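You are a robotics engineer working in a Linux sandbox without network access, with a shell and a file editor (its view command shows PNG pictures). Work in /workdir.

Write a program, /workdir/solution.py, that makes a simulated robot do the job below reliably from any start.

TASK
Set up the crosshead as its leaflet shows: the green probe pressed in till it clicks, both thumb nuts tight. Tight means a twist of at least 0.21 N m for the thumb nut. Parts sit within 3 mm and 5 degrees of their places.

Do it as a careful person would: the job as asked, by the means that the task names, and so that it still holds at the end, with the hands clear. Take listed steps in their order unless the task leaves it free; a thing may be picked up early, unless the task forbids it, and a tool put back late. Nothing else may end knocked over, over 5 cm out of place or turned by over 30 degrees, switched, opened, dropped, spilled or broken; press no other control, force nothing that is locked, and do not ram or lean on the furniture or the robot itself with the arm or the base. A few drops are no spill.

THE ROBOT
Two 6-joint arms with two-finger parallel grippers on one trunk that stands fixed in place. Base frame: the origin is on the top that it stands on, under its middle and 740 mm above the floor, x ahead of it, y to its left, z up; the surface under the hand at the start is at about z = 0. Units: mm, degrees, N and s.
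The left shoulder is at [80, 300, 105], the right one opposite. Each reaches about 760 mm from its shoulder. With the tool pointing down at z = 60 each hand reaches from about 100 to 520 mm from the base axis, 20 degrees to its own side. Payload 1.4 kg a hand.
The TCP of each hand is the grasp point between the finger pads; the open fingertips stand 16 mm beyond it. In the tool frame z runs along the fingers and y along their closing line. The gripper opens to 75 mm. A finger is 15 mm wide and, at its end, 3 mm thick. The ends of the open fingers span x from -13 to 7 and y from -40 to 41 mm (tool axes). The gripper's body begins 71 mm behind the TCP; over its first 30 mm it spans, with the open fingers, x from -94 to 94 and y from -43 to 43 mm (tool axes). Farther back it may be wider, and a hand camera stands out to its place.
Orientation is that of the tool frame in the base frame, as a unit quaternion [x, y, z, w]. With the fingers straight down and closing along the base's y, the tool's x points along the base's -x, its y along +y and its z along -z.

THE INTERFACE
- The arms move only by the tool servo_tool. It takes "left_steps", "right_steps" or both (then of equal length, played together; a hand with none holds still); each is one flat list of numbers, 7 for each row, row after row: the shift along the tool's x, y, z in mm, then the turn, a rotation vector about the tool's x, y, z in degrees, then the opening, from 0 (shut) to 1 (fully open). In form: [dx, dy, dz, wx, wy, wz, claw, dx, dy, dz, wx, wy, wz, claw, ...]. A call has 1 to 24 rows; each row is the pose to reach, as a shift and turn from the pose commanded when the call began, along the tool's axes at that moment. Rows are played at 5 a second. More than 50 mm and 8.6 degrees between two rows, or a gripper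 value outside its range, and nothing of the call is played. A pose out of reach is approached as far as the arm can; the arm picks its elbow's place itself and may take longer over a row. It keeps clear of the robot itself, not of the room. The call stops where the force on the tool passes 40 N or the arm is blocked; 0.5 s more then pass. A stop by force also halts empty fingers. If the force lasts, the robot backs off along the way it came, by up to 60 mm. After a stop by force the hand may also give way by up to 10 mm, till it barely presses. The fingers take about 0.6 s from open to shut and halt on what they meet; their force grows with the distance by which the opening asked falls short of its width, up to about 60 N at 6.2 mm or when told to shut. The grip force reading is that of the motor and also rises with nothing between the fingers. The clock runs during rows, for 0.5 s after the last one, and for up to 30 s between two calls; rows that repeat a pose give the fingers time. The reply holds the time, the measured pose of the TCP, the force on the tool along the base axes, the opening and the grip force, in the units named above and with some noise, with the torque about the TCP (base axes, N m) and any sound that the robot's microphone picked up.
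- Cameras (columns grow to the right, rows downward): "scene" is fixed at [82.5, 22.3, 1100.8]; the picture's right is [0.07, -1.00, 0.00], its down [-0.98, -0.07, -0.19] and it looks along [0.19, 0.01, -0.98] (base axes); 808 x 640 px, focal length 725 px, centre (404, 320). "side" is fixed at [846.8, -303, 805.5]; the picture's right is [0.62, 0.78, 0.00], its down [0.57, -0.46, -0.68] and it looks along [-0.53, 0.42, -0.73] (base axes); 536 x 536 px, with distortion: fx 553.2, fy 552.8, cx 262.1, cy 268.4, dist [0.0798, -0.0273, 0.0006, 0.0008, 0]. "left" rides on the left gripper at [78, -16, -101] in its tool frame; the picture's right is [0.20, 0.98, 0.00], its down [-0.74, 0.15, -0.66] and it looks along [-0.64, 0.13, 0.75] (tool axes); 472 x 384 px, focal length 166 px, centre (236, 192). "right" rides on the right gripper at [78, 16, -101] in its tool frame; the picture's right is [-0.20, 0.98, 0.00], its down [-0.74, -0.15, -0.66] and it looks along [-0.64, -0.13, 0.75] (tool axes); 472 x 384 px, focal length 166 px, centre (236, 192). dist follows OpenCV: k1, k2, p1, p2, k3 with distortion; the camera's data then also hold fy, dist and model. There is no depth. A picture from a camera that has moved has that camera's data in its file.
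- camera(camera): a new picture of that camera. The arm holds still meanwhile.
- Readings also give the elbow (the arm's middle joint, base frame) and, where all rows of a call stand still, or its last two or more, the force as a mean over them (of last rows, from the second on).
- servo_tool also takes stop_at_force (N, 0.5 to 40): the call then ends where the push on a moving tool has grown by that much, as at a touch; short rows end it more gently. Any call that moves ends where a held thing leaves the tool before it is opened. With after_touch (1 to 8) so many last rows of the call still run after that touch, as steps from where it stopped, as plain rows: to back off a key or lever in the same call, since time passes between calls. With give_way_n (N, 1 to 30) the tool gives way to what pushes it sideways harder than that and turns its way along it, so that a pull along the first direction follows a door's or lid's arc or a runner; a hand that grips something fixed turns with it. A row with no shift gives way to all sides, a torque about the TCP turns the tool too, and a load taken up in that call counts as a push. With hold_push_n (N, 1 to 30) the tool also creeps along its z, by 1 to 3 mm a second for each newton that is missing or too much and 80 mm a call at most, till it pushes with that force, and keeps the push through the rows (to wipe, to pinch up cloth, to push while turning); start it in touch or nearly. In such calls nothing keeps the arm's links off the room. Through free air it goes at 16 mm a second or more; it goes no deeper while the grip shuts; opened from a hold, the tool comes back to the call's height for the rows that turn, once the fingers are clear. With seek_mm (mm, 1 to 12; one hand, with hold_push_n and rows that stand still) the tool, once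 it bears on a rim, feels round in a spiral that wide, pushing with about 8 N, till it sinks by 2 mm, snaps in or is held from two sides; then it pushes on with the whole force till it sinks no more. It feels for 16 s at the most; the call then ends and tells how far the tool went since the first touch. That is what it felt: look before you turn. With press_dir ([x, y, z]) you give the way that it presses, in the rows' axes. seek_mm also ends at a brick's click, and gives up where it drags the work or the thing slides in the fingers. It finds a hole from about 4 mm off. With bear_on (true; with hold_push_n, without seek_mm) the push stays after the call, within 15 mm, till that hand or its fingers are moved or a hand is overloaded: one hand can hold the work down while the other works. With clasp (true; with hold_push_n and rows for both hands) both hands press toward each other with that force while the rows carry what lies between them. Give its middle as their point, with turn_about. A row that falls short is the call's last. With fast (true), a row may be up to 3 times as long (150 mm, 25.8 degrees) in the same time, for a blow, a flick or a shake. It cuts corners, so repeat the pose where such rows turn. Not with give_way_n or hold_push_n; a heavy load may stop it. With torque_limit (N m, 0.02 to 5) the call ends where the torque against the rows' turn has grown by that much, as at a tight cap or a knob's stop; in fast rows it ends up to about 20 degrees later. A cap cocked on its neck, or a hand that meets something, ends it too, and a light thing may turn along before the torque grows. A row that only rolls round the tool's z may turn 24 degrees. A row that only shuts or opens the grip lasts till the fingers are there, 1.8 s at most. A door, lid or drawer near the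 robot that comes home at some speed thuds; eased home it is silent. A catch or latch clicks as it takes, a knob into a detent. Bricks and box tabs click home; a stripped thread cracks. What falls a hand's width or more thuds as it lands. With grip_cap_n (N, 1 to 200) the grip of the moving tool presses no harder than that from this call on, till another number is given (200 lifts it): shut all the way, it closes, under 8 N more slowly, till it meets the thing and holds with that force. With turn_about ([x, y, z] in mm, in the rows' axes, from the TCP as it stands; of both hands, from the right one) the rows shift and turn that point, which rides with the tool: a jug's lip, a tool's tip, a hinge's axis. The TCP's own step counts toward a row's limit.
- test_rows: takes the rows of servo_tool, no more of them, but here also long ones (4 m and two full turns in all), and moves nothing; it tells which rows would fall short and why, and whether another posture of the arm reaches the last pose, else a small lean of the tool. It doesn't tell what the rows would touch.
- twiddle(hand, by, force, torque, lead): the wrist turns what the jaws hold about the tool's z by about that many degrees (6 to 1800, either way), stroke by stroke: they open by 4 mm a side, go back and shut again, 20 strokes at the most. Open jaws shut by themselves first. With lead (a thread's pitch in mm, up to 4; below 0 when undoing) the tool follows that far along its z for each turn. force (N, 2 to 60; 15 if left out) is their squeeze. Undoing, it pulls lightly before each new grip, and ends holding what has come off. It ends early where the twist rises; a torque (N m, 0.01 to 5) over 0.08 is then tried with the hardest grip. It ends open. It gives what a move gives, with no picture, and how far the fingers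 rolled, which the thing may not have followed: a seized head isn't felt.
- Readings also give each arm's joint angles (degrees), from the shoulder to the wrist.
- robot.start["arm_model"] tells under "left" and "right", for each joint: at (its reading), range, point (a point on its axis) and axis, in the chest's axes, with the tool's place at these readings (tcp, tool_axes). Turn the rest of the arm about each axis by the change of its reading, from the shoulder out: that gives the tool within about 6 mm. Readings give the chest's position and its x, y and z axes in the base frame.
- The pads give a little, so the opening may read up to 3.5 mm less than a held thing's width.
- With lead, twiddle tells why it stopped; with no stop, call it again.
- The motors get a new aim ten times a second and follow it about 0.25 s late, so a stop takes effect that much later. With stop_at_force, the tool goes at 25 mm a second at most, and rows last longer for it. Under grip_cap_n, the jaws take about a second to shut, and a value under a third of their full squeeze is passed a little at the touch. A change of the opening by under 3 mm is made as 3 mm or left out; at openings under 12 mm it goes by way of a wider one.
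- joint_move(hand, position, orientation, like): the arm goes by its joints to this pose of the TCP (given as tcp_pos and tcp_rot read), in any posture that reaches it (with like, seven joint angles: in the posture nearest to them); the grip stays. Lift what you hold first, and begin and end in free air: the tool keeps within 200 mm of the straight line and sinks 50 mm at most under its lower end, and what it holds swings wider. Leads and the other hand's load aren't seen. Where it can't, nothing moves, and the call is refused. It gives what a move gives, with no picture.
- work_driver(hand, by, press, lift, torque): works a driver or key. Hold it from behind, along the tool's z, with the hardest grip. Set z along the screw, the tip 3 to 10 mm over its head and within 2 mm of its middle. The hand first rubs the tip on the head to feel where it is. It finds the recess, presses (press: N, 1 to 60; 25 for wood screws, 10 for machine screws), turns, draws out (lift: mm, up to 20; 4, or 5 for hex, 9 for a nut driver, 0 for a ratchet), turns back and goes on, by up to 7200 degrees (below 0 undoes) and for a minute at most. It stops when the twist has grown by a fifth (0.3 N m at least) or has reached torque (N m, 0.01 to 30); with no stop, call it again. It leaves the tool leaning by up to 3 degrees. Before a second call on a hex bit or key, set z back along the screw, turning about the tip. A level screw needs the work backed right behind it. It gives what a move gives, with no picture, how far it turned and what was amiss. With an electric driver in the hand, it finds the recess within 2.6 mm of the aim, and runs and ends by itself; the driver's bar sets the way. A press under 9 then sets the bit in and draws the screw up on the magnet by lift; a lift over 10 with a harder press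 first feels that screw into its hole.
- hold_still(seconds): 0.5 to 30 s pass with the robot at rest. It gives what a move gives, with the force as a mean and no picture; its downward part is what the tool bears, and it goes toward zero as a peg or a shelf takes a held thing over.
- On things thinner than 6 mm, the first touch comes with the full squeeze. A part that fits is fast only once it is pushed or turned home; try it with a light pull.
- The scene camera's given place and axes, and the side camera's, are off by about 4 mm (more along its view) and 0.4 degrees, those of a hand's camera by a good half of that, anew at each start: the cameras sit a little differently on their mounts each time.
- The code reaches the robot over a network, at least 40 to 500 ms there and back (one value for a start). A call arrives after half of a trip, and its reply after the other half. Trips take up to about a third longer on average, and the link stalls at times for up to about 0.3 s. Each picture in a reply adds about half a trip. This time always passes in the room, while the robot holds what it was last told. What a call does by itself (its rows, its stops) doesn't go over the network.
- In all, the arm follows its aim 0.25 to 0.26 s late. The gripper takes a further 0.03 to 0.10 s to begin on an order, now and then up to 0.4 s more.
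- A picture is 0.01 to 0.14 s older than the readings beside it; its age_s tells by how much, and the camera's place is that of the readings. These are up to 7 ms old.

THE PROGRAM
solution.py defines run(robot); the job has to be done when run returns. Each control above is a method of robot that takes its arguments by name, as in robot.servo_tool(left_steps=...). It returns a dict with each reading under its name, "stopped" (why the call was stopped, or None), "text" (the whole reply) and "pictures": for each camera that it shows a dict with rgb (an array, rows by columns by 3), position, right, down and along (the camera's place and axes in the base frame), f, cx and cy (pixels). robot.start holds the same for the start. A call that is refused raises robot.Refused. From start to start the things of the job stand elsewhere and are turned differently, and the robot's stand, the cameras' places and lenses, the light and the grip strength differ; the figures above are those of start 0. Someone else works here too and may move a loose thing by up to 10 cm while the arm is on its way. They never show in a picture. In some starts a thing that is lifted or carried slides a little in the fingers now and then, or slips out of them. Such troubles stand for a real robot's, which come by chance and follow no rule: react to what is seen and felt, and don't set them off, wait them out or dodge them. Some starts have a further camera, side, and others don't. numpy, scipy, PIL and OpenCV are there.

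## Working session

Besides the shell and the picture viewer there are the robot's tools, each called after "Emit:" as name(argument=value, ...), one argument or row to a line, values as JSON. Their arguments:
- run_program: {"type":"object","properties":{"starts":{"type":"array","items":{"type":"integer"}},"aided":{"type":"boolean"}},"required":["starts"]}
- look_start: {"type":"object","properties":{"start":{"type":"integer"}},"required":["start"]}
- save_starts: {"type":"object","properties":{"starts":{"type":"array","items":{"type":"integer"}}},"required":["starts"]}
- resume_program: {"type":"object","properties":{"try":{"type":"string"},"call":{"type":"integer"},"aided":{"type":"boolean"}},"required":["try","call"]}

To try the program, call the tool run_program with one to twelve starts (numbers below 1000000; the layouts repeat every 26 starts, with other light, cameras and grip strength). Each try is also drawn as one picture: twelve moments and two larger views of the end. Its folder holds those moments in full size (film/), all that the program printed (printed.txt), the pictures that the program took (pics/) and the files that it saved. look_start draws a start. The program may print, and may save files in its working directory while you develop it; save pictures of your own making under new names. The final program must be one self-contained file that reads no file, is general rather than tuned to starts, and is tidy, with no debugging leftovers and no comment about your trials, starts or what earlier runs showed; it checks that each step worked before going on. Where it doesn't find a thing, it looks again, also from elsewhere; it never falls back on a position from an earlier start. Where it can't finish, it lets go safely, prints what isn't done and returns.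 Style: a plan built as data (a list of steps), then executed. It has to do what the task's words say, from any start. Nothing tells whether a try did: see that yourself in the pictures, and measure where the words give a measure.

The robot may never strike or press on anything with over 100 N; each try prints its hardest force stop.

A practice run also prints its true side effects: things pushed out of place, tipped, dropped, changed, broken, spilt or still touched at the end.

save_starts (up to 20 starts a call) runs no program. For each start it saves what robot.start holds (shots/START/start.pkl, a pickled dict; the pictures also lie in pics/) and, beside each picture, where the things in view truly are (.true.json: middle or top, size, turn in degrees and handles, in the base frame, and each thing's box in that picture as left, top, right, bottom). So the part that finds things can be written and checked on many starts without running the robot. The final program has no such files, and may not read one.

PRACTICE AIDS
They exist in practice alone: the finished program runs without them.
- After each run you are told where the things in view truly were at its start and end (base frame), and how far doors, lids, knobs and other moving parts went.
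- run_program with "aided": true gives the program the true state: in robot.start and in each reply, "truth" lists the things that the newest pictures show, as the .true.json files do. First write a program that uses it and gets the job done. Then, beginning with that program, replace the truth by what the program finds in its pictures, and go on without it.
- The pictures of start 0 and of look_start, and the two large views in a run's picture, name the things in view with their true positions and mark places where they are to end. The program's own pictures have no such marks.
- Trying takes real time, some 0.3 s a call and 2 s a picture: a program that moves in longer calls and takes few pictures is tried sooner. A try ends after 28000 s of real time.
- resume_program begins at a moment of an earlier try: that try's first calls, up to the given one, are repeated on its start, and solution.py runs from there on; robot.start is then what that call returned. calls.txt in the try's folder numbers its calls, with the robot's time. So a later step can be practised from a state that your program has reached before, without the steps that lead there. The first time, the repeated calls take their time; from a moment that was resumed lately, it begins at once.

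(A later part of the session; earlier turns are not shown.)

```bash
cd /workdir; cat src/g_planning.py; cat dev/p.sh; cat dev/hooks.py
```

```text
# ---------------------------------------------------------------- planning grasps and ways

GRIPS = {  # width between the pads, height of the fingertips over the part's foot
    "sleeve": (54, 32), "guider": (30, 12), "ring": (54, 3), "carrier": (54, 8), "die": (32, 10.5),
    "heater": (16, 40), "probe": (14, 35), "plate": (42, 2), "collar": (22, 2), "nut": (30, 5.5)}
OTHER_GRIPS = {"heater": [(0, 0, 6)], "plate": [(x, 0, 0) for x in (-38, -20, 20, 38)]}  # shifts of the fingertips
BANKS = (0, 10, -10, 20, -20)  # tilts of the closing line, for parts that level fingers cannot get at
CRUISE_FLOOR = 70.0
RAKE_LENGTH = 34.0


def grasp(kind, place, tilt, heading):
    """The tool's pose that holds an upright part standing at a place. Leaning fingers reach past its axis."""
    R, t = tool_turn(tilt, heading), np.radians(np.asarray(tilt, float))[..., None]
    past = 6.5 * np.sign(t) * (np.cos(t) - np.cos(2 * t)) * about(2, heading)[..., 0]
    return pose(R, place + past + (GRIPS[kind][1] + 6.5 * np.abs(np.sin(t))) * UP - R @ (-1, 0, TIP))


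def lying(T):
    return T[2, 2] < 0.7


def at_rest(T):
    """How a part stands once it is let go in a stance."""
    return T if lying(T) else level(T)


def grips(kind, fine, seating, flat_out):
    """Poses of the tool in the frame of a part that it holds, and how awkward each is.

    A part that is only to be moved may be held off its middle, and from any side if it lies flat.
    The more the hand leans, the worse its camera sees a thin part meet its hole.
    """
    loose = fine and not (seating and kind == "plate")
    tilts = np.arange(-130, 131, 5.0) if flat_out else np.arange(-45, 68, 2.5) if fine else np.arange(-10, 66, 5.0)
    places = np.array([(0, 0, 0), *(OTHER_GRIPS.get(kind, ()) if loose else ())], float)
    awkward = np.abs(tilts - 10) / 10 + np.maximum(-10 - tilts, 0) / 6
    awkward += 4 * (tilts > 62) * flat_out
    awkward += np.maximum(tilts - 45, 0) / 1.2 * (seating and kind in ("heater", "probe"))
    awkward = norm(places, axis=1)[:, None] / 6 + np.minimum(awkward, 9 if flat_out else 99)
    return np.concatenate([grasp(kind, place, tilts, 0) for place in places]), awkward.ravel()


def is_round(thing):
    """Whether a thing, as it rests, looks alike from all sides."""
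    return not thing.shape.boxes and not lying(thing.T)


def stances(thing, step, banks=(0,)):
    """The part's frame, turned in each way in which the fingers can close on it; a bank tips it as they do."""
    if not is_round(thing):
        return thing.T @ pose(about(2, np.array([0.0, 180.0])))
    R = (thing.T[:3, :3] @ about(2, np.arange(0, 360, step)) @ about(0, np.array(banks, float)[:, None])).reshape(-1, 3, 3)
    waist = (GRIPS[thing.kind][1] + 8) * UP
    return pose(R, thing.place + waist - R @ waist)


def holding(stance, grip):
    """The tool's pose on a part, with the fingertips kept off the table."""
    T = stance @ grip
    lowest = (T[..., 2, :] @ np.array([(-6, 0, TIP, 1), (6.5, 0, TIP, 1)]).T).min(-1)
    return pose(p=np.maximum(2 - lowest, 0)[..., None] * UP) @ T


def lift_height(thing):
    """How far the fingers rise from a grasp to stand clear over the part, and the part over its hole."""
    return max(thing.shape.height - GRIPS[thing.kind][1], min(thing.place[2], 36)) + 14


def rate(arm, poses, opening, rise, things):
    """What it costs to work at tool poses and come to them from above; infinite where it cannot be done."""
    q = arm.posture(np.array([raised(poses, h) for h in (0, min(12, rise), (12 + rise) / 2, rise)]))
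    slack = arm.chain.slack(q).min(0)
    costs, able = np.full(slack.shape, np.inf), slack > 2
    if able.any():
        q = q[:, able]
        spheres = arm.spheres(q, opening)
        gaps, own = clearance(spheres, things), arm.chain.self_gap(q).min(0)
        gaps[0] = np.where(gaps[0] > 0, clearance(spheres[0][:, spheres[0, 0, :, 3] > 11], things), -1)
        cost = 25 / (slack[able] + 1) + np.maximum(11 - gaps.min(0), 0) + np.maximum(25 - own, 0) / 4
        cost += (np.abs(q[0, :, 5]) + np.abs(q[0, :, 4] - 90)) / 90
        costs[able] = np.where((gaps.min(0) > 0) & (gaps[0] > 3) & (own > -25), cost, np.inf)
    for failed in arm.failures:
        alike = (poses[..., :3, :3] * failed[:3, :3]).sum((-1, -2)) > 2.8
        costs += 6 * (alike & (norm(poses[..., :3, 3] - failed[:3, 3], axis=-1) < 70))
    return costs


class Site:
    """The ways in which an arm can hold a part in one place: a cost for each grip and each stance."""

    def __init__(self, arm, stands, holds, opening, rise, things):
        self.arm, self.stands, self.tools = arm, stands, holding(stands, holds[:, None])
        self.costs = rate(arm, self.tools, min(opening, OPENING), rise, things)
        self.costs += 30 * np.abs(stands[:, 2, 1])
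        self.gaps = arm.chain.self_gap(arm.posture(self.tools))

    def stance(self, grip):
        """The best stance for a grip; None if the robot refuses it, and then it is struck out and its like cost more."""
        best = self.costs[grip].argmin()
        if self.arm.reaches(self.tools[grip, best]):
            return self.stands[best]
        self.costs[grip, best] = np.inf
        if self.gaps[grip, best] < 25:
            self.costs += 4 * (self.gaps < self.gaps[grip, best] + 2)
        return None


def hooks(R, pull, depth):
    """For turns of the tool: where the shut fingers, so deep behind a part, meet its top edge, and their slope there."""
    z = np.arange(TIP, -45, -1.0)
    back, front, thickness = Jaws.profile(z)
    edges = np.stack([np.c_[x, side * thickness, z] for x in (back, front) for side in (1, -1)], 1).reshape(-1, 3)
    edges, each = edges @ np.swapaxes(R, 1, 2), range(len(R))
    lowest = edges[each, edges[:, :4, 2].argmin(1)]
    points = edges[each, np.where(edges[..., 2] < lowest[:, 2:] + depth, edges @ pull, -np.inf).argmax(1)]
    return np.c_[points[:, :2], lowest[:, 2] + depth], np.degrees(np.arctan2(depth, (points - lowest) @ pull))


def rake_stroke(arm, thing, pull, depth, things):
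    """The cost and the tool's poses of a stroke that draws a part along."""
    middle, top = carry(thing.T, thing.shape.middle) * (1, 1, 0), min(carry(thing.T, thing.shape.hull)[:, 2].max(), 14)
    track = middle + np.linspace(0, RAKE_LENGTH, 3)[:, None] * pull
    room = distance(track + 7 * UP, things)
    if room.min() < min(room[0], thing.shape.radius):
        return np.inf, None
    turns = lattice(np.arange(35, 66, 2.5), bearing(middle - arm.chain.base) + np.arange(-40, 41, 5), range(-90, 91, 10))
    R = tool_turn(turns[:, 0], turns[:, 1]) @ about(2, turns[:, 2])
    points, slope = hooks(R, pull, depth)
    behind = np.nonzero(distance(middle + 7 * UP - np.c_[:70] * pull, [thing]) < 1.5)[0].max()
    tools = pose(R, (track - behind * pull + top * UP)[:, None] - points)
    able = np.nonzero((slope > 8) & (arm.chain.slack(arm.posture(tools[2])) > 2))[0]
    if not len(able):
        return np.inf, None
    able = able[::len(able) // 700 + 1]
    costs = rate(arm, tools[:, able], 0, 10, things) + np.maximum(35 - slope[able], 0) / 2
    apart = 3 - np.einsum("aij,bij->ab", R[able], R[able])
    before, after = costs[[0, 2], None] + np.where(apart < 0.1, 60 * apart, np.inf)
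    totals = before.min(1) + costs[1] + after.min(1)
    best = totals.argmin()
    dbg("option", arm.side, pull, depth, totals[best], slope[able][best])
    return totals[best] + 60 / depth, tools[range(3), able[[before[best].argmin(), best, after[best].argmin()]]]


def cruise_postures(arm, ends):
    """Postures high over the table to pass through between two others."""
    found = []
    for q in ends:
        reach = norm((arm.chain.forward(q)[:3, 3] - arm.chain.base)[:2])
        for radius, height in itertools.product((reach, 0.5 * reach + 90, 170), (150, 220, 300)):
            R = tool_turn(np.array([0, 10, 20, 30, 45, 60]), 0)
            options = arm.chain.backward(pose(R, arm.chain.base * (1, 1, 0) + (radius, 0, height)))
            found += [(q[0], *o[1:5], q[5]) for o in options[arm.chain.slack(options) > 4][:1]]
    return found


def headroom(arm, q, things):
    """The nearest posture straight above another in which the hand has some room all round."""
    above = arm.posture(pose(p=np.arange(10, 71, 10.0)[:, None] * UP) @ arm.forward(q))
    postures = np.vstack([q, above[np.cumprod(arm.chain.slack(above) > 1.5) > 0]])
    return postures[np.minimum(clearance(arm.body(postures), things), 13).argmax()]


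def route(arm, goal, things):
    """Postures that lead the arm and what it holds to a goal, clear of the things and no farther out than needed."""
    nodes = np.array([arm.q, headroom(arm, goal, things), *cruise_postures(arm, (arm.q, goal))])
    poses = arm.forward(nodes)
    lengths = np.maximum(np.abs(nodes[:, None] - nodes).max(-1), norm(poses[:, None, :3, 3] - poses[:, :3, 3], axis=-1) / 4)
    at_ends = np.minimum(clearance(arm.body(nodes[:2]), things), arm.chain.self_gap(nodes[:2]))
    farthest = max(norm((poses[:2, :3, 3] - arm.chain.base)[:, :2], axis=1).max() + 30, 360)

    @functools.lru_cache(maxsize=None)
    def room(i, j, doubt):
        q = np.linspace(nodes[i], nodes[j], int(lengths[i, j] / 2.5) + 2)
        spheres, tool = arm.body(q), arm.forward(q)[:, None, :3, 3]
        away = norm(tool - poses[:2, :3, 3], axis=-1)
        aside = norm((tool - poses[:2, :3, 3])[..., :2], axis=-1).min(1)
        if ((spheres[..., 2] - spheres[..., 3]).min(1) < np.minimum(aside - 10, CRUISE_FLOOR)).any():
            return -1.0
        if norm((tool - arm.chain.base)[..., :2], axis=-1).max() > farthest:
            return -1.0
        gaps = np.minimum(clearance(spheres + (0, 0, 0, doubt), things), arm.chain.self_gap(q))
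        return np.where(gaps < (at_ends - doubt - 2 + away / 8).min(1), gaps, 40).min()

    ways = [(0, *via, 1) for count in range(3) for via in itertools.permutations(range(2, len(nodes)), count)]
    ways.sort(key=lambda way: sum(lengths[leg] + 3 for leg in zip(way, way[1:])))
    for doubt, margin in ((arm.doubt, 24), (0, 24), (0, 14), (0, 6)):
        for way in ways:
            if all(room(*leg, doubt) > margin for leg in zip(way, way[1:])):
                return [*nodes[list(way[1:])], goal]
    raise Trouble(f"no clear way for the {arm.side} arm")
#!/bin/bash
# p.sh run a b [exclude-regex]
awk -v a=$2 -v b=$3 '$1>=a && $1<=b' /workdir/runs/$1/log.txt | grep -v -E "${4:-calibrated}" | sed -E 's/ +/ /g; s/\[ /[/g' | cut -c1-${W:-150}
import time as _t, pickle as _pk, traceback as _tb
np.set_printoptions(precision=2,suppress=True,linewidth=220)
_LOG=open('log.txt','w',buffering=1); _N=[0,0,0.]; _T0=_t.time(); _FITS=[]
def _f(a):
    if isinstance(a,(float,np.floating)): return '%.2f'%a
    if isinstance(a,list): return '['+' '.join(_f(x) for x in a)+']'
    return str(a)
def dbg(*a): _LOG.write('%d t%.0f '%(_N[0],_N[2])+' '.join(_f(x) for x in a)+'\n')
def dbg_fit(tag,view,shape,fit,others):
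    _N[1]+=1; dbg('#%d'%_N[1],tag,'agree %.2f n %d'%(fit.agreement,fit.count))
    c=view.project(carry(fit.T,shape.middle+(UP*0 if shape is not BLOCK else UP*0))); d=norm(view.T[:3,3]-carry(fit.T,shape.middle)); half=float(np.clip(1.3*shape.reach*view.focal[0]/d,28,130)); k=160/half
    M=np.array([[k,0,k*(half-c[0])],[0,k,k*(half-c[1])]],float)
    im=cv2.warpAffine((255*(np.clip(view.rgb,0,255)/255)**.8).astype(np.uint8)[:,:,::-1].copy(),M,(320,320),flags=cv2.INTER_CUBIC)
    o=Outline(view,shape,fit.T,others)
    if len(o.points):
        for p in o.at(fit.T)[0]@M[:,:2].T+M[:,2]: cv2.circle(im,tuple(np.round(p*4).astype(int)),4,(0,0,255),-1,cv2.LINE_AA,2)
    cv2.putText(im,'%s %.2f'%(tag,fit.agreement),(3,314),0,.5,(0,255,255),1); cv2.imwrite('f%03d.jpg'%_N[1],im,[cv2.IMWRITE_JPEG_QUALITY,92])
    _FITS.append(dict(truth=_TR.get('now'),given=view.given,i=_N[1],call=_N[0],tag=tag,cam=view.T.copy(),T=fit.T.copy(),tool=view.hiders[0][1] if view.hiders else None,width=2*view.hiders[0][0].half if view.hiders else None,agree=fit.agreement))
_TR={}
_KEYS={'stopped','text','pictures','truth'}
class _Robot:
    def __init__(s,r): s._r=r; s.start=r.start; s.Refused=r.Refused
    def __getattr__(s,n):
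        f=getattr(s._r,n)
        def g(**k):
            r=f(**k); _N[0]+=1; _N[2]=r.get('clock',_N[2])
            if r.get('stopped'): dbg('STOPPED',r['stopped'])
            for key in r:
                if key not in _KEYS and key not in s.start and not any(w in key for w in ('mean force','joints allow','taken','stopped in','stops so far')) and n!='test_rows': dbg('KEY',n,key,str(r[key])[:200])
            if 'truth' in r and r.get('pictures'):
                _TR['now']=r['truth']
                for t in r['truth']:
                    old=[o for o in _TR.setdefault(t['name'],[]) if norm(np.subtract(o[:3],t['centre']))<2.5 and abs(o[3]-t['tilt'])<3]
                    if not old:
                        _TR[t['name']].append([*t['centre'],t['tilt']])
                        if _N[0]>3: dbg('TRUTH',t['name'],np.array(t['centre']),t['tilt'])
            return r
        return g
import sys as _sys, types as _ty
def _named(robot): return dict(SHAPES,BLOCK=BLOCK,RACK=RACK,POST=POST,LEAFLET=LEAFLET,ARM_BASE=ARM_BASE,robot=robot)
def _mod(): m=_ty.ModuleType(__name__); m.__dict__.update(globals()); _sys.modules[__name__]=m
def _dump(job,name):
    _mod(); ids={id(v):k for k,v in _named(job.robot).items()}
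    ids.update({id(a.reply):'reply' for a in job.arms})
    if job.table: ids[id(job.table)]='table'
    class P(_pk.Pickler):
        def persistent_id(s,o): return ids.get(id(o))
    P(open('state_%s.pkl'%name,'wb')).dump((job,_N[0])); dbg('STATE',name,'call',_N[0])
def _load(robot,path):
    _mod(); d=_named(robot); d['reply']=robot.start; d['table']=None
    class U(_pk.Unpickler):
        def persistent_load(s,k): return d[k]
    job,_N[0]=U(open(path,'rb')).load(); return job
_perform=Job.perform
def _perf(job,step):
    _dump(job,[i for i,x in enumerate(PLAN) if x is step][0]); return _perform(job,step)
Job.perform=_perf
_run=run
def run(robot):
    try: globals().get('devrun',_run)(_Robot(robot))
    except Exception: dbg(_tb.format_exc()); print(_tb.format_exc()[-400:])
    finally: _pk.dump(_FITS,open('fits.pkl','wb')); dbg('END real %.0f'%(_t.time()-_T0))
_vinit=View.__init__
def _vi(s,p,*a): _vinit(s,p,*a); s.given=np.array(p['position'])
View.__init__=_vi
_cal=Arm.calibrate
def _c(arm,*a): _cal(arm,*a); arm.sightings[-1].lag=arm.aim-arm.q; arm.sightings[-1].held=arm.held and arm.held.kind
Arm.calibrate=_c
```

```bash
cd /workdir; W=190 dev/p.sh 044_start148 255 480 "calibrated|option|found" | head -150
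```

```text
260 t446 at grasp [-0.41 0.69 -0.61 -0.08 0.07 -0.14] [0.5 -0.9 -0.3]
261 t448 shut 14.60 60.00 [-0.62 0.93 -0.69 0.17 0.01 0.23] [-0.64 0.57 0.3 ]
263 t449 TRUTH cartridge heater [611. -469. 57.] 1
263 t449 #96 grip heater agree 0.67 n 145
265 t457 swept right [48.96 -20.45 122.91 46.99 117.11 42.5 ] [0.02 -0.36 0.23 -0.31 0.35 0.18] [-1.33 1.57 -0.05] True
266 t457 TRUTH cartridge heater [284. -133. 110.] 1
266 t457 #97 locate block agree 0.92 n 173
266 t457 #98 locate block agree 0.90 n 171
266 t457 #99 grip heater agree 0.70 n 147
268 t459 TRUTH cartridge heater [286. -136. 102.] 1
268 t459 #100 locate block agree 0.91 n 168
271 t463 above -1.48 0.00 [-1.47 0.02 2.65]
272 t465 peck [-1.01 -0.71 -3.93] [-0.58 0.09 -1.56 0.06 -0.37 0.05]
273 t467 sank [-0.63 -0.64 -10.29] [0.44 -0.83 -2.19 0.28 -0.24 0.22]
274 t469 sank [-0.59 -0.84 -30.17] [0.74 0.78 -1.17 -0.17 0.07 -0.05]
275 t470 sank [-0.36 -0.66 -37.28] [1.53 0.88 -3.93 -0.1 -0.12 0. ]
276 t472 sank [-2.12 -0.05 -37.89] [0.43 -0.53 -5.29 0.11 -0.03 0.07]
277 t472 TRUTH cartridge heater [285. -135. 61.] 1
277 t472 #101 locate block agree 0.84 n 151
277 t472 stopped at [-1.44 0.39 0.96] [1.48 0. ]
281 t477 #102 locate block agree 0.89 n 154
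281 t477 #103 inspect heater agree 0.84 n 103
281 t477 verified heater 0.84 103 0.18 [0.84 0.49 0.57 0.47 0.39 0.35 0.39 0.42 0.36 0.34 0.29 0.24 0.30 0.32]
281 t477 STATE 13 call 281
281 t477 hold heater left 9.85 tilt 130 [-2.41 0. 44.21] -89 bank 0.00
283 t489 swept right [-0.05 -15.19 56.91 -29.69 89.79 0.06] [-0.15 0.39 -0.36 -0.33 -0.09 -0.24] [-1.8 0.46 0.31] False
285 t497 swept left [70.27 -1.03 116.25 20.11 73.73 -12.49] [0.08 0.47 0.3 -0.56 0.04 0.14] [-1.25 -0.23 2.59] False
286 t497 #104 locate heater agree 0.75 n 159
286 t497 sighted heater [106.3 -105.49 2.33] [107.05 -101.66 4.59] 0.72
287 t500 swept left [80.43 10.98 118.73 4.5 81.2 -4.47] [0.23 0.17 0.52 -0.71 0.59 0.37] [0.12 -0.54 -0.03] False
288 t500 #105 locate heater agree 0.74 n 158
288 t500 sighted heater [106.46 -106.2 2.6 ] [106.17 -100.85 4.53] 0.72
293 t507 at grasp [-1. 0.72 0.14 0.09 -0.06 -0.22] [-0.4 2.9 -0.4]
294 t508 shut 14.00 60.40 [-1.43 0.6 0.15 0.08 -0.15 -0.05] [-0.09 -0.08 -0.06]
295 t510 STOPPED stopped in row 4 (left hand): the held thing left the tool; the commanded pose is now the measured one
295 t510 TROUBLE the heater slipped out of the fingers
298 t514 anchored False [80.5 7.87 113.36 12.79 81.78 -4.04] [80.55 7.79 113.39 12.71 82.04 -4.02]
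300 t522 swept left [-74.72 -34.99 87.88 80.8 90.72 0.53] [-0.59 -0.27 -0.05 0.15 -0.37 -0.37] [-0.62 0.87 1.15] False
301 t528 swept right [-78.48 -35.06 88.07 81.2 87.07 -2.73] [3.31 -0.02 -0.06 -0.01 2.9 2.52] [-3.85 0.09 -0.79] False
302 t528 TRUTH cartridge heater [137. -138. 7.] 85
302 t528 hold heater right 13.04 tilt 60 [6. 0. 44.76] 15 bank 0.17
303 t541 swept left [-0.05 -14.82 56.86 -29.98 89.64 -0.6 ] [-0.03 -0.05 0.04 -0.35 -0.13 0.06] [1.25 -0.43 0.06] False
304 t546 swept right [-13.99 35.64 69.82 16.95 58.56 -6.54] [0.05 1.83 -2.51 0.86 -0.19 -0.2 ] [-0.72 19.28 1.94] False
305 t546 #106 locate heater agree 0.23 n 172
305 t546 #107 locate heater agree 0.23 n 172
305 t546 TROUBLE the heater is not where it was seen
308 t555 swept right [-77.03 -34.02 86.08 81.72 88.52 -1.22] [2.03 -0.2 0.21 0.02 1.89 1.8 ] [-2.19 -1.89 5.55] False
309 t560 swept left [-75.46 -35.01 87.87 81.01 90.01 0.35] [0.01 -0.37 0.52 0.04 -0.03 -0.16] [-1.11 0.14 0.67] False
320 t560 rake left 15.84 120.00 120.00 [-0.35 -0.74 -0.57] [0.85 0. -0.53]
321 t588 swept right [1.32 -15.11 56.57 -29.72 91.28 1.74] [0.3 0.71 -0.53 -0.37 0.01 -0.43] [-3.48 1.6 1.33] False
323 t596 swept left [59.72 5.64 114.53 20.32 43.91 1. ] [0.28 0.18 0.18 -0.25 -0.02 0.17] [-0.65 0.94 -0.26] False
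324 t596 #108 locate heater agree 0.72 n 159
324 t596 sighted heater [127.56 -107.25 3.89] [127.63 -106. 4.6 ] 0.71
325 t599 swept left [65.11 24.02 109.91 2.58 47.69 6.13] [0.15 0.46 0.12 -0.25 0.21 0.36] [-0.72 0.2 1.49] False
326 t599 #109 locate heater agree 0.78 n 158
326 t599 sighted heater [127.38 -110.72 2.11] [126.85 -104.2 4.52] 0.69
331 t608 dragged [1.16 -3.72 0.13]
332 t611 dragged [2.07 -5.92 -1.07]
333 t615 dragged [0.15 -2.79 -3.43]
336 t624 swept left [-75.14 -34.92 87.58 81. 90.27 -0.02] [-0.13 -0.44 0.46 0.2 -0.16 -0.33] [-1.11 0.54 2.03] False
337 t630 swept right [-76.89 -34.8 87.74 80.91 88.19 -2.14] [2.31 0.06 -0.04 0.23 1.93 2.01] [-1.59 -1.53 0.96] False
338 t630 TRUTH cartridge heater [142. -101. 7.] 85
338 t630 hold heater left 10.33 tilt 110 [3.1 0. 45.17] -105 bank 0.00
339 t642 swept right [1.5 -15.47 57.07 -29.73 91.58 2.21] [0.46 1.01 -0.61 -0.48 0.03 -0.66] [-4.07 1.64 0.38] False
341 t649 swept left [66.17 24.19 77.76 57.21 71.09 -34.57] [0.29 0.26 -0.13 -0.41 -0.24 -0.19] [-0.33 0.89 1.65] False
342 t649 #110 locate heater agree 0.72 n 157
342 t649 sighted heater [144.73 -69.55 4.52] [144.75 -69.54 4.59] 0.72
343 t653 swept left [75.82 20.5 98.55 37.79 75.22 -24.78] [0.2 -0.24 -0.27 0.13 -0.05 0.11] [-0.4 0.99 -2.44] False
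344 t653 #111 locate heater agree 0.66 n 157
344 t653 sighted heater [143.48 -69.97 4.11] [143.43 -69.53 4.57] 0.65
348 t659 at grasp [-0.08 -0.31 -0.61 0.03 0.13 -0.22] [0.5 -0.6 1.2]
349 t660 shut 14.30 59.10 [0.7 -0.01 -0.1 0.1 0.12 0.21] [0.3 -0.93 0.72]
351 t662 TRUTH cartridge heater [142. -100. 35.] 86
351 t662 #112 grip heater agree 0.46 n 137
351 t662 #113 slid heater agree 0.43 n 132
357 t662 set down [162.75 39.92 4.6 ] -20.00 [99 99 25.92 99 21.82 99 99 99 21.30 99 25.54 99 21.54 99 21.23 22.80 99 99 20.39 21.97 99 99 99 21.27 21.78 99 99 20.98 21.46 27.41]
358 t680 swept left [65.06 0.32 121.82 39.06 104.98 43.51] [0.12 -0.24 0.15 -0.47 0.09 -0.01] [2. 1.22 0.66] True
359 t680 TRUTH cartridge heater [196. 27. 39.] 85
359 t680 #114 grip heater agree 0.69 n 135
367 t691 hold heater right 18.74 tilt -45 [-5.3 0. 45.3] -200 -210 bank 0.00
369 t704 swept left [-0.28 -14.68 56.72 -29.99 89.71 0.12] [0.06 -0.01 -0.11 -0.21 -0.04 -0.43] [1.83 -0.11 0.25] False
371 t712 swept right [64.36 26.06 77.42 79.7 48.21 -97.73] [-0.97 0.98 -0.87 0.92 -0.18 -0.94] [-11.11 4.57 -1.04] False
372 t712 TRUTH cartridge heater [195. 26. 7.] 85
372 t712 unsteady [-2.18 2.2 0.4 ]
374 t714 unsteady [-1.78 2.18 0.77]
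376 t716 unsteady [-1.78 2.18 0.77]
377 t718 #115 locate heater agree 0.29 n 52
377 t718 #116 locate heater agree 0.34 n 38
377 t718 TROUBLE the heater is not where it was seen
381 t730 swept right [-78.49 -34.6 87.6 81.46 87.77 -2.7 ] [2.73 -0. 0.04 -0.1 2.56 2.33] [-5.63 -1.18 -0.12] False
382 t736 swept left [-74.32 -34.94 87.89 81.05 90.51 -0.03] [-0.73 -0.34 0.28 0.15 -0.46 -0.35] [0.52 -0.03 0.35] False
384 t736 hold heater right 4.16 tilt 35 [2.28 0. 43.15] 60 10 bank -0.00
385 t744 swept left [-0.33 -15.48 56.95 -30.01 89.59 -0.2 ] [0.27 0.56 -0.11 -0.22 -0.05 -0.14] [-6.36 -0.09 1.4 ] False
387 t751 swept right [79.06 0.87 101.84 41.62 99.29 16.43] [-0.97 0.39 -0.09 -0.02 -0.52 -0.69] [-12.46 3.42 -0.53] False
388 t751 #117 locate heater agree 0.12 n 166
388 t751 #118 locate heater agree 0.21 n 156
388 t751 TROUBLE the heater is not where it was seen
392 t762 swept right [-78.39 -34.61 87.33 81.57 87.87 -2.59] [2.58 -0.23 0.02 -0.05 1.86 1.91] [-5.64 -0.81 0.99] False
393 t768 swept left [-74.84 -34.79 87.83 80.86 90.51 0.21] [-0.42 -0.24 0.44 0.31 -0.44 -0.28] [-0.48 1.38 0.75] False
395 t773 swept right [-140.3 -34.81 88.46 80.14 90.19 0.11] [1.52 -0.27 -0.31 0.64 1.21 1.17] [-3.59 -1.36 -0.91] False
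396 t776 swept left [-140.23 -34.99 88.17 81.41 89.62 -0.4 ] [-0.12 -0.17 0.2 -0.15 -0.14 0.06] [1.12 -0.78 -1.95] False
399 t785 swept right [1.18 -35.72 87.61 82.32 90.52 0.76] [0.62 0.53 -0.07 -0.63 0.64 0.38] [-7.24 2.24 0.68] False
400 t790 swept left [0.2 -35.28 88.1 80.87 89.98 0.04] [-0.02 0.11 0.05 -0.15 -0. 0.13] [-0.58 -0.68 0.48] False
402 t797 swept right [0.99 -15.56 57.68 -30.62 90.71 0.38] [-0.3 1.2 -0.97 0.12 -0.13 -0.02] [-3.84 1.18 -0.12] False
403 t802 swept left [78.28 19.82 73.45 65.89 86.3 -0.4 ] [0.05 0.52 -0.29 0.22 -0.15 -0.14] [-0.11 -1.83 0.64] False
405 t806 swept left [46.13 21.47 71.54 67.28 86.22 -0.38] [-0.11 0.15 0.06 -0.05 -0.04 -0.05] [0.64 1.31 -0.9 ] False
406 t806 TRUTH crosshead leaflet [676. -173. 133.] 0
407 t811 swept left [14.59 22.15 70.87 67.15 86.33 0.18] [0.06 0.27 -0.26 0.05 0.23 0.11] [-0.26 1.53 -1.02] False
409 t815 swept left [37.65 -13.22 108.12 75.3 86.58 -1.33] [0.25 -0.25 0.3 0.26 0.02 -0.12] [0.87 -0.4 -0.04] False
412 t824 swept left [-0.34 -14.79 56.92 -29.77 90.22 0.55] [0.24 -0.01 -0.05 -0.42 0.03 -0.29] [2.79 1.19 -0.62] False
414 t831 swept right [-17.06 19.61 74.1 64.62 87.98 -0.24] [-0.19 1.41 -2.09 0.79 0.04 0.14] [-1.57 2.21 -3.63] False
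416 t835 swept right [15.25 19.5 73.88 65.1 87.7 0. ] [-0.28 1.32 -1.89 0.7 -0.01 -0.13] [-2.36 3.62 -1.14] False
418 t840 swept right [47.39 19.62 73.48 65.21 87.53 0.31] [-0.65 0.5 -0.84 0.29 -0.15 -0.47] [-1.88 3.95 -0.04] False
420 t844 swept right [79.48 19.49 73.69 64.79 87.39 0.41] [-0.82 -0.16 -0.15 0.23 -0.27 -0.58] [-1.84 4.06 -0.98] False
422 t848 swept right [38.63 -15.72 108.97 75.03 87.5 -0.11] [-1.37 0.31 -0.13 -0.05 -0.24 -0.97] [-2.09 -0.07 1.99] False
424 t852 swept right [-2.56 -15.61 109.35 74.35 87.67 -1.35] [-0.43 1.21 -0.8 -0.29 0.08 -0.04] [-2.68 -3.02 -0.3 ] False
426 t852 hold heater right 6.17 tilt 32 [1.89 0. 48.96] -55 10 bank 0.00
427 t863 swept right [7.97 15.89 95.15 51.58 116.82 60.08] [-0.43 0.27 -0.71 -0.13 0.4 -0.29] [-0.11 1.1 -2.87] False
428 t863 #119 locate heater agree 0.25 n 167
428 t863 #120 locate heater agree 0.51 n 54
428 t863 TROUBLE the heater is not where it was seen
431 t871 swept right [-77.69 -34.42 86.98 81.41 88.41 -2.15] [1.95 0.03 -0.12 0.17 1.52 1.65] [-4.55 -1.89 2.76] False
432 t877 swept left [-75.17 -34.91 88.16 80.86 89.93 -0.4 ] [0.27 -0.41 0.16 0.21 0.04 -0.06] [-0.37 0.89 -0.7 ] False
434 t882 swept right [-140.59 -34.35 87.43 80.75 89.94 -0.21] [1.47 -0.4 0.06 0.3 1.35 1.4 ] [-3.63 -0.88 1.79] False
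435 t885 swept left [-139.01 -35.21 87.99 81.33 90.61 0.42] [-0.79 -0.16 0.12 -0.18 -0.55 -0.35] [2.32 -0.07 -0.16] False
438 t894 swept right [1.39 -35.64 87.86 81.99 90.92 1.39] [0.24 0.5 -0.03 -0.62 0.41 -0.07] [-5.74 2.23 0. ] False
439 t900 swept left [-1.18 -35.09 87.89 81.17 88.58 -0.86] [1.18 -0.01 0.23 -0.44 0.81 0.38] [-0.94 0.01 0.26] False
441 t906 swept right [0.63 -15.79 57.29 -30.01 90.49 0.53] [-0.23 1.44 -0.78 -0.5 -0.12 -0.45] [-7.41 0.74 0.92] False
442 t911 swept left [78.8 19.72 73.55 66. 86.73 -0.03] [0.18 0.43 -0.31 -0.12 -0.07 0.01] [-2.88 -1.47 0.79] False
444 t915 swept left [46.68 20.95 72.29 66.61 86.71 -0.3 ] [-0.32 0.54 -0.67 0.33 -0.3 -0.09] [-1.34 -0.23 -0.71] False
446 t920 swept left [14.88 22.33 70.51 67.23 86.46 0.16] [-0.22 0.28 -0.33 0.16 -0.15 0.07] [0.27 -0.38 -0.5 ] False
448 t924 swept left [37.28 -13.12 108.05 75.44 86.22 -1.71] [0.46 -0.28 0.15 0.18 0.02 0.19] [1.04 0.21 -0.08] False
451 t933 swept left [0.07 -14.66 56.79 -30.26 90.55 0.41] [-0.12 -0.12 -0.1 0.05 -0.2 -0.01] [1.48 1.05 0.31] False
453 t940 swept right [-17.15 19.76 74. 64.41 87.96 -0.7 ] [-0.17 1.41 -1.95 0.62 -0.01 0.23] [-0.55 0.93 -3.95] False
455 t944 swept right [15.29 19.71 73.48 65.02 87.7 0.24] [-0.34 1.08 -1.39 0.53 -0.07 -0.16] [-0.66 4.65 -0.38] False
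457 t949 swept right [47.38 19.48 74.08 65.1 87.65 0.34] [-0.69 0.46 -0.91 0.26 -0.33 -0.69] [-2.77 2.44 -2.09] False
459 t953 swept right [79.42 19.53 73.6 64.9 87.23 0.39] [-0.8 -0.19 -0.08 0.13 -0.25 -0.81] [-1.83 3.95 -0.89] False
461 t958 swept right [38.39 -15.82 109.17 74.7 87.4 -0.38] [-1.13 0.39 -0.3 0.09 -0.08 -0.95] [-1.14 -0.27 1.36] False
463 t962 swept right [-2.82 -15.48 109.38 74.32 87.59 -1.78] [-0.04 1.13 -1.07 -0.18 0.35 0.31] [-2.6 -3.99 -0.83] False
465 t967 swept right [-42.27 -14.44 108.1 74.07 87.88 -0.81] [0.38 0.69 -0.75 -0.19 0.47 0.86] [-0.76 -3.23 0.45] False
467 t971 swept right [-81.44 -13.99 107.3 73.88 88.28 -0.03] [0.58 -0.1 -0.03 -0.03 0.3 1.07] [-1.76 -4.73 1.25] False
468 t971 rake left 37.18 150.00 150.00 [0.48 -0.47 -0.74] [-0.53 0.51 -0.68]
470 t999 swept right [0.74 -15.72 57.45 -29.51 90.23 1.02] [0.02 1.08 -0.83 -0.59 0.11 -0.13] [-3.34 2.31 -0.69] False
472 t1007 swept left [10.56 43.93 58.76 38.99 64.32 64.64] [0.21 0.67 -0.19 0.45 0.04 0.18] [-2.05 -1.61 4.51] False
473 t1007 #121 locate heater agree 0.32 n 166
473 t1007 #122 locate heater agree 0.31 n 162
473 t1007 TROUBLE the heater is not where it was seen
476 t1016 swept left [-75.93 -34.41 87.56 80.95 89.51 -0.62] [0.69 -0.37 0.18 0.51 0.73 0.35] [-1.17 2.69 0.88] False
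477 t1022 swept right [-77.45 -34.37 87.95 80.99 88. -2.07] [2.37 -0.23 -0.2 0.01 2.04 1.95] [-2.29 -2.94 -1.44] False
479 t1027 swept right [-139.9 -34.78 87.86 80.58 90.4 0.28] [1.29 -0.2 -0.08 0.43 1. 1.24] [-2.15 -1.05 1.13] False
```

```bash
cd /workdir; cat src/e_arm.py
```

```text
# ---------------------------------------------------------------- moving an arm

FRICTION_LAG = 0.2  # degrees by which a joint trails its command
STIFFNESS = np.radians([80, 80, 80, 10, 10, 10])  # N m for each degree between a joint and its command
MIDDLE = np.array([30.0, 5, 85, 70, 90, 0])
SAG = np.array([0, 0.015, 0.008, 0, -0.012, 0])  # share by which a joint truly turns more than its motor
MODEL_SPREAD = np.array([2.0] * 6 + [8, 8, 4, 0.7, 0.7, 1] + [0.25] * 3 + [0.005, 0.01, 0.01, 0.01, 0.01, 0.005])


class Trouble(Exception):
    """A step did not go as planned."""


@dataclass
class Sighting:
    """A thing's pose in the hand camera's frame, kept for calibrating the arm."""

    q: np.ndarray
    landmark: Thing
    seen: np.ndarray
    weight: np.ndarray


class Arm:
    """One arm. Postures are the motors' angles; poses are where the tool truly is."""

    def __init__(self, robot, side):
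        self.robot, self.side, self.chain = robot, side, Chain(robot.start, side)
        self.offsets, self.gains, self.stand, self.sightings = np.zeros(6), 1 + SAG, np.eye(4), []
        self.bias, self.strain = np.zeros(6), np.zeros(6)
        self.opening, self.held, self.grip, self.sounds = OPENING, None, None, set()
        self.failures = []
        self.read(robot.start)
        self.aim, self.guessing = self.q, False
        camera = camera_pose(robot.start["pictures"][side])
        self.mount = self.given_mount = inverse(self.pose) @ camera
        self.eye = carry(inverse(self.given), camera[:3, 3])

    def read(self, reply):
        self.reply = reply
        self.given = pose(Rotation.from_quat(reply[f"{self.side}_tcp_rot"]).as_matrix(), reply[f"{self.side}_tcp_pos"])
        q = np.array(reply[f"{self.side}_joint angles"])[MOVING_JOINTS]
        back = inverse(self.chain.forward(q))
        J = untwist(back @ self.chain.forward(q + 0.01 * np.eye(6))).T / 0.01
        self.q = q + np.linalg.solve(J.T @ J + np.eye(6), J.T @ untwist(back @ self.given))
        self.width = reply[f"{self.side}_width"]
        self.listen(reply)
        self.force = np.array(reply.get(f"{self.side}_mean force", reply[f"{self.side}_contact_force"]))

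    def listen(self, reply):
        self.sounds |= set(re.findall("[a-z]+", str(reply.get("heard", ""))))

    @property
    def pose(self):
        return self.forward(self.q)

    @property
    def foot(self):
        """The middle of the held part's underside."""
        return carry(self.pose, self.grip[:3, 3])

    @property
    def doubt(self):
        """The extra room that the arm needs while it is hardly calibrated."""
        return max(28 - 14 * len(self.sightings), 0)

    def joints(self, q):
        """The joints' true angles for the motors' angles."""
        return MIDDLE + (q - MIDDLE) * self.gains + self.offsets

    def forward(self, q):
        return self.stand @ self.chain.forward(self.joints(q))

    def posture(self, T):
        return MIDDLE + (self.chain.backward(inverse(self.stand) @ T) - self.offsets - MIDDLE) / self.gains

    def spheres(self, q, opening, load=None):
        """Spheres round the forearm, the hand and points that it carries, for many postures."""
        _, elbow, wrist, T = self.chain.links(self.joints(q))
        local = Jaws(opening).spheres(self.chain.sign)
        if load is not None:
            local = np.vstack([local, np.c_[load, np.zeros(len(load))]])
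        hand = local[:, :3] @ np.swapaxes(T[..., :3, :3], -1, -2) + T[..., None, :3, 3]
        fore = elbow[..., None, :] + np.linspace(0, 1, 5)[:, None] * (wrist - elbow)[..., None, :]
        centres = carry(self.stand, np.concatenate([hand, fore], -2))
        radii = np.broadcast_to(np.r_[local[:, 3], [48] * 5][:, None], centres.shape[:-1] + (1,))
        return np.concatenate([centres, radii], -1)

    def body(self, q):
        """The spheres of the arm with its fingers and its load as they are now."""
        if self.held:
            return self.spheres(q, self.width, carry(self.grip, self.held.shape.hull))
        return self.spheres(q, self.opening)

    def rows(self, aims):
        rows = untwist(inverse(self.chain.forward(self.aim)) @ self.chain.forward(aims))
        return {f"{self.side}_steps": np.c_[rows, np.full(len(rows), self.opening / OPENING)].ravel().tolist()}

    def reaches(self, T):
        """Whether the robot lets the hand come down to a pose, with a little to spare."""
        inward = unit((self.chain.base - T[:3, 3]) * (1, 1, 0))
        q = self.posture(np.array([raised(T, 50), raised(T, 25), T, shifted(T, 7 * inward - 4 * UP)])) + self.bias
        if self.chain.self_gap(q).min() > 35:
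            return True
        aims = np.vstack([np.linspace(self.aim, q[0], 12)[1:-1], q])
        return not np.isnan(aims).any() and "fall short" not in self.robot.test_rows(**self.rows(aims))["text"]

    def reachable(self, postures):
        if np.isnan(postures).any():
            raise Trouble(f"the {self.side} arm does not reach there")
        return postures

    def paced(self, aims, pace):
        """The postures, with more put between those that lie too far apart for one row."""
        aims = np.vstack([self.aim, aims])
        poses = self.chain.forward(aims)
        steps = untwist(inverse(poses[:-1]) @ poses[1:])
        counts = np.maximum(norm(steps[:, :3], axis=1) / 44, norm(steps[:, 3:], axis=1) / 8) // pace + 1
        return np.vstack([np.linspace(a, b, int(count) + 1)[1:] for a, b, count in zip(aims, aims[1:], counts)])

    def play(self, aims, **options):
        """Commands the motors through postures; returns why the robot stopped, if it did."""
        aims = self.paced(np.clip(self.reachable(aims), *(self.chain.range + [[0.3], [-0.3]])), 3 if options.get("fast") else 1)
        for first in range(0, len(aims), 24):
            chunk = aims[first:first + 24]
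            self.read(self.robot.servo_tool(**self.rows(chunk), **options))
            self.aim = chunk[-1]
            if stop := self.reply["stopped"] or next((key for key in self.reply if "out of reach" in key), None):
                self.aim, self.strain, self.guessing = self.q + self.bias, np.zeros(6), True
                if self.held and "left the tool" in stop:
                    kind, self.held = self.held.kind, None
                    raise Trouble(f"the {kind} slipped out of the fingers")
                return stop
        return None

    def anchor(self):
        """After a stop the command is only guessed; a move in joint space that goes nowhere makes it known again."""
        if not self.guessing:
            return
        self.aim = self.q + self.bias
        T = self.chain.forward(self.aim)
        with contextlib.suppress(self.robot.Refused):
            self.read(self.robot.joint_move(
                hand=self.side, position=T[:3, 3].tolist(), like=np.insert(self.aim, 2, 0).tolist(),
                orientation=Rotation.from_matrix(T[:3, :3]).as_quat().tolist()))
            self.guessing = False
        dbg("anchored", self.guessing, self.q, self.aim)

    def follow(self, postures, free=True, **options):
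        """Runs through postures, leading each joint by what friction and load hold it back."""
        aims = []
        for step, q in zip(np.diff([self.q, *self.reachable(postures)], axis=0), postures):
            self.strain = np.clip(self.strain + 0.7 * step, -FRICTION_LAG, FRICTION_LAG)
            aims.append(q + self.bias + self.strain)
        stop = self.play(aims, **options)
        if free and not stop and not self.guessing and self.chain.slack(aims[-1]) > 0.5:
            self.bias = np.clip(self.bias + 0.6 * (postures[-1] - self.q), -2, 2)
        return stop

    def sweep(self, waypoints):
        """Moves smoothly through postures in free air."""
        self.anchor()
        corners, bias = np.array([self.q, *waypoints]), self.bias
        fine = np.vstack([np.linspace(a, b, 40, endpoint=False) for a, b in zip(corners, corners[1:])] + [corners[-1]])
        poses = self.chain.forward(fine)
        steps = untwist(inverse(poses[:-1]) @ poses[1:])
        rows = np.r_[0, np.cumsum(np.maximum(norm(steps[:, :3], axis=1) / 36, norm(steps[:, 3:], axis=1) / 7.5))]
        ticks = np.arange(1, int(rows[-1]) + 4)
        speeds = np.minimum(np.minimum(ticks / 2, ticks[::-1] / 3), 1)
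        marks = np.cumsum(speeds) / speeds.sum() * rows[-1]
        stop = self.follow(np.array([np.interp(marks, rows, joint) for joint in fine.T]).T)
        dbg("swept", self.side, self.q, self.aim - self.q, self.pose[:3, 3] - self.forward(corners[-1])[:3, 3], self.held is not None)
        lag = corners[-1] - self.q
        if np.abs(lag).max() > (2 if stop else 4):
            self.bias, low, high = bias, self.chain.low, self.chain.high
            stalled = (np.abs(lag) > 4) & ((np.abs(lag) > 3).sum() == 1)
            self.chain.high = np.where(stalled & (lag > 0) & (self.q > high - 16), np.minimum(self.q, high), high)
            self.chain.low = np.where(stalled & (lag < 0) & (self.q < low + 16), np.maximum(self.q, low), low)
            raise Trouble(f"the {self.side} arm fell short: {stop or 'it was held back'}")

    def line(self, T, step=10.0, rest=0, **options):
        """Moves the tool straight to a pose, by `step` mm a row."""
        start = self.pose
        d = untwist(inverse(start) @ T)
        count = int(max(norm(d[:3]) / step, norm(d[3:]) / 5)) + 1
        poses = np.array([between(start, T, min(k / count, 1)) for k in range(1, count + 1 + rest)])
        return self.follow(self.posture(poses), **options)

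    def withdraw(self, height):
        """Raises the fingertips straight up, leaning the hand outward as far as the joints need it."""
        tip = carry(self.pose, TIP * UP)
        across = unit(np.cross(tip - self.chain.base, UP))
        leans = Rotation.from_rotvec(np.arange(0, 31, 2.0)[:, None] * across, degrees=True).as_matrix()
        poses = np.array([raised(turned(self.pose, R, tip), height) for R in leans])
        able = self.chain.slack(self.posture(poses)) > min(2.5, self.chain.slack(self.q) - 0.5)
        if able.any():
            self.line(poses[able.argmax()], 8)
        elif height > 12:
            self.withdraw(height - 10)

    def settle(self, T, point=(0, 0, TIP), tolerance=0.8):
        """Repeats a move until a point of the tool lies about where the pose puts it."""
        bias = self.bias
        for tries_left in range(4, -1, -1):
            miss = norm((carry(self.pose, point) - carry(T, point)) * (1, 1, 0.6))
            if miss < (tolerance * (1.6 - 0.15 * tries_left) if tries_left else 3.5):
                return
            if not tries_left or self.line(T):
                break
        self.bias = bias
        raise Trouble(f"the {self.side} hand was held back")

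    def levers(self, point):
        """How a point that rides with the tool moves (m) and turns (rad) with each joint (rad)."""
        now, moved = self.pose, self.forward(self.q + 0.01 * np.eye(6)) @ inverse(self.pose)
        turns = Rotation.from_matrix(moved[:, :3, :3]).as_rotvec()
        return np.c_[((moved @ np.r_[point, 1])[:, :3] - point) / 1000, turns] / np.radians(0.01)

    def bear(self, point, down=0.0, torque=0.0, rows=3):
        """Bears down on a point and twists clockwise about it, and lets go of all other strain."""
        aim = self.q + self.bias + self.levers(point) @ (0, 0, -down, 0, 0, -torque) / STIFFNESS
        self.strain = np.zeros(6)
        return self.play(np.linspace(self.aim, aim, max(rows, int(np.abs(aim - self.aim).max() / 2)) + 1)[1:])

    def load(self, point):
        """The force (N) and torque (N m) that the tool puts on a point, by how far the joints are held back."""
        weights = 1 / (STIFFNESS * FRICTION_LAG)
        A = np.vstack([weights[:, None] * self.levers(point), np.diag([0.1, 0.1, 0.05, 3, 3, 0.5])])
        return np.linalg.lstsq(A, np.r_[(self.aim - self.q - self.bias) / FRICTION_LAG, np.zeros(6)], rcond=None)[0]

    def set_opening(self, opening, **options):
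        self.opening = float(np.clip(opening, 0, OPENING))
        self.play([self.aim], **options)

    def look(self):
        """A view from the hand's camera, taken anew if the arm had not yet come to rest."""
        for _ in range(3):
            reply = self.robot.camera(camera=self.side)
            picture = reply["pictures"][self.side]
            self.listen(reply)
            if norm(carry(self.given, self.eye) - picture["position"]) < 2.5:
                break
            dbg("unsteady", carry(self.given, self.eye) - picture["position"])
            self.read(self.robot.hold_still(seconds=0.5))
        return View(picture, self.pose @ self.mount, [(Jaws(self.width), self.pose)])

    def find_mount(self, view):
        """Places the camera on the hand by where the fingertips show in its picture."""
        view.T, hiders, view.hiders = self.given_mount, view.hiders, []
        guesses = pose(p=np.array(list(itertools.product(range(-7, 8), range(-6, 7), (-4, 0, 4))), float))
        fit = search_shape(view, Fingertips(self.width), np.eye(4), np.array([3, 3, 3, 0, 0, 0]), guesses)
        if fit.agreement > 0.85:
            self.mount = self.given_mount = inverse(fit.T) @ self.given_mount
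        view.T, view.hiders = self.pose @ self.mount, hiders
        return fit.agreement > 0.85

    def calibrate(self, view, landmark, fit):
        """Fits the joints' offsets and the arm's stand to all that its camera has seen."""
        eye = carry(inverse(fit.pivot), view.T[:3, 3])
        doubt = np.linalg.inv(fit.information + 1e-3 * np.eye(6))
        doubt += np.diag([0.3] * 3 + [0.2 if landmark.kind == "block" else 30] * 3) ** 2
        doubt[:3, :3] += np.outer(eye, eye) * (0.2 / landmark.shape.radius) ** 2
        weight = np.linalg.cholesky(np.linalg.inv(doubt)).T
        self.sightings.append(Sighting(self.q, landmark, inverse(view.T) @ fit.pivot, weight))

        marks = list(dict.fromkeys(s.landmark for s in self.sightings))
        index = [marks.index(s.landmark) for s in self.sightings]
        q, seen, weights = (np.array([getattr(s, k) for s in self.sightings]) for k in ("q", "seen", "weight"))
        places = np.array([s.landmark.T for s in self.sightings])
        play = np.array([(0.01,) * 3 if m.kind == "block" else (8, 8, 0.5) for m in marks])
        foot = pose(p=self.chain.base)

        def errors(x):
            offsets, stand, lean, gains, moves = np.split(x * np.r_[MODEL_SPREAD, play.ravel()], (6, 12, 15, 21))
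            self.offsets, self.gains = offsets, 1 + SAG + gains
            self.stand, self.mount = foot @ twist(stand) @ inverse(foot), twist([0, 0, 0, *lean]) @ self.given_mount
            misses = untwist(inverse(self.forward(q) @ self.mount @ seen) @ pose(p=moves.reshape(-1, 3)[index]) @ places)
            misses = (weights @ misses[..., None])[..., 0]
            return np.r_[(misses / (1 + (misses ** 2).sum(1, keepdims=True) / 25) ** 0.25).ravel(), x]

        errors(least_squares(errors, np.zeros(len(MODEL_SPREAD) + play.size), method="lm", xtol=1e-4).x)
        view.T, view.hiders = self.pose @ self.mount, [(Jaws(self.width), self.pose)]
        if len(self.sightings) == 6:
            low, high = self.chain.range + [[-2], [2]] - self.offsets
            self.chain.low, self.chain.high = np.maximum(self.chain.low, low), np.minimum(self.chain.high, high)
```

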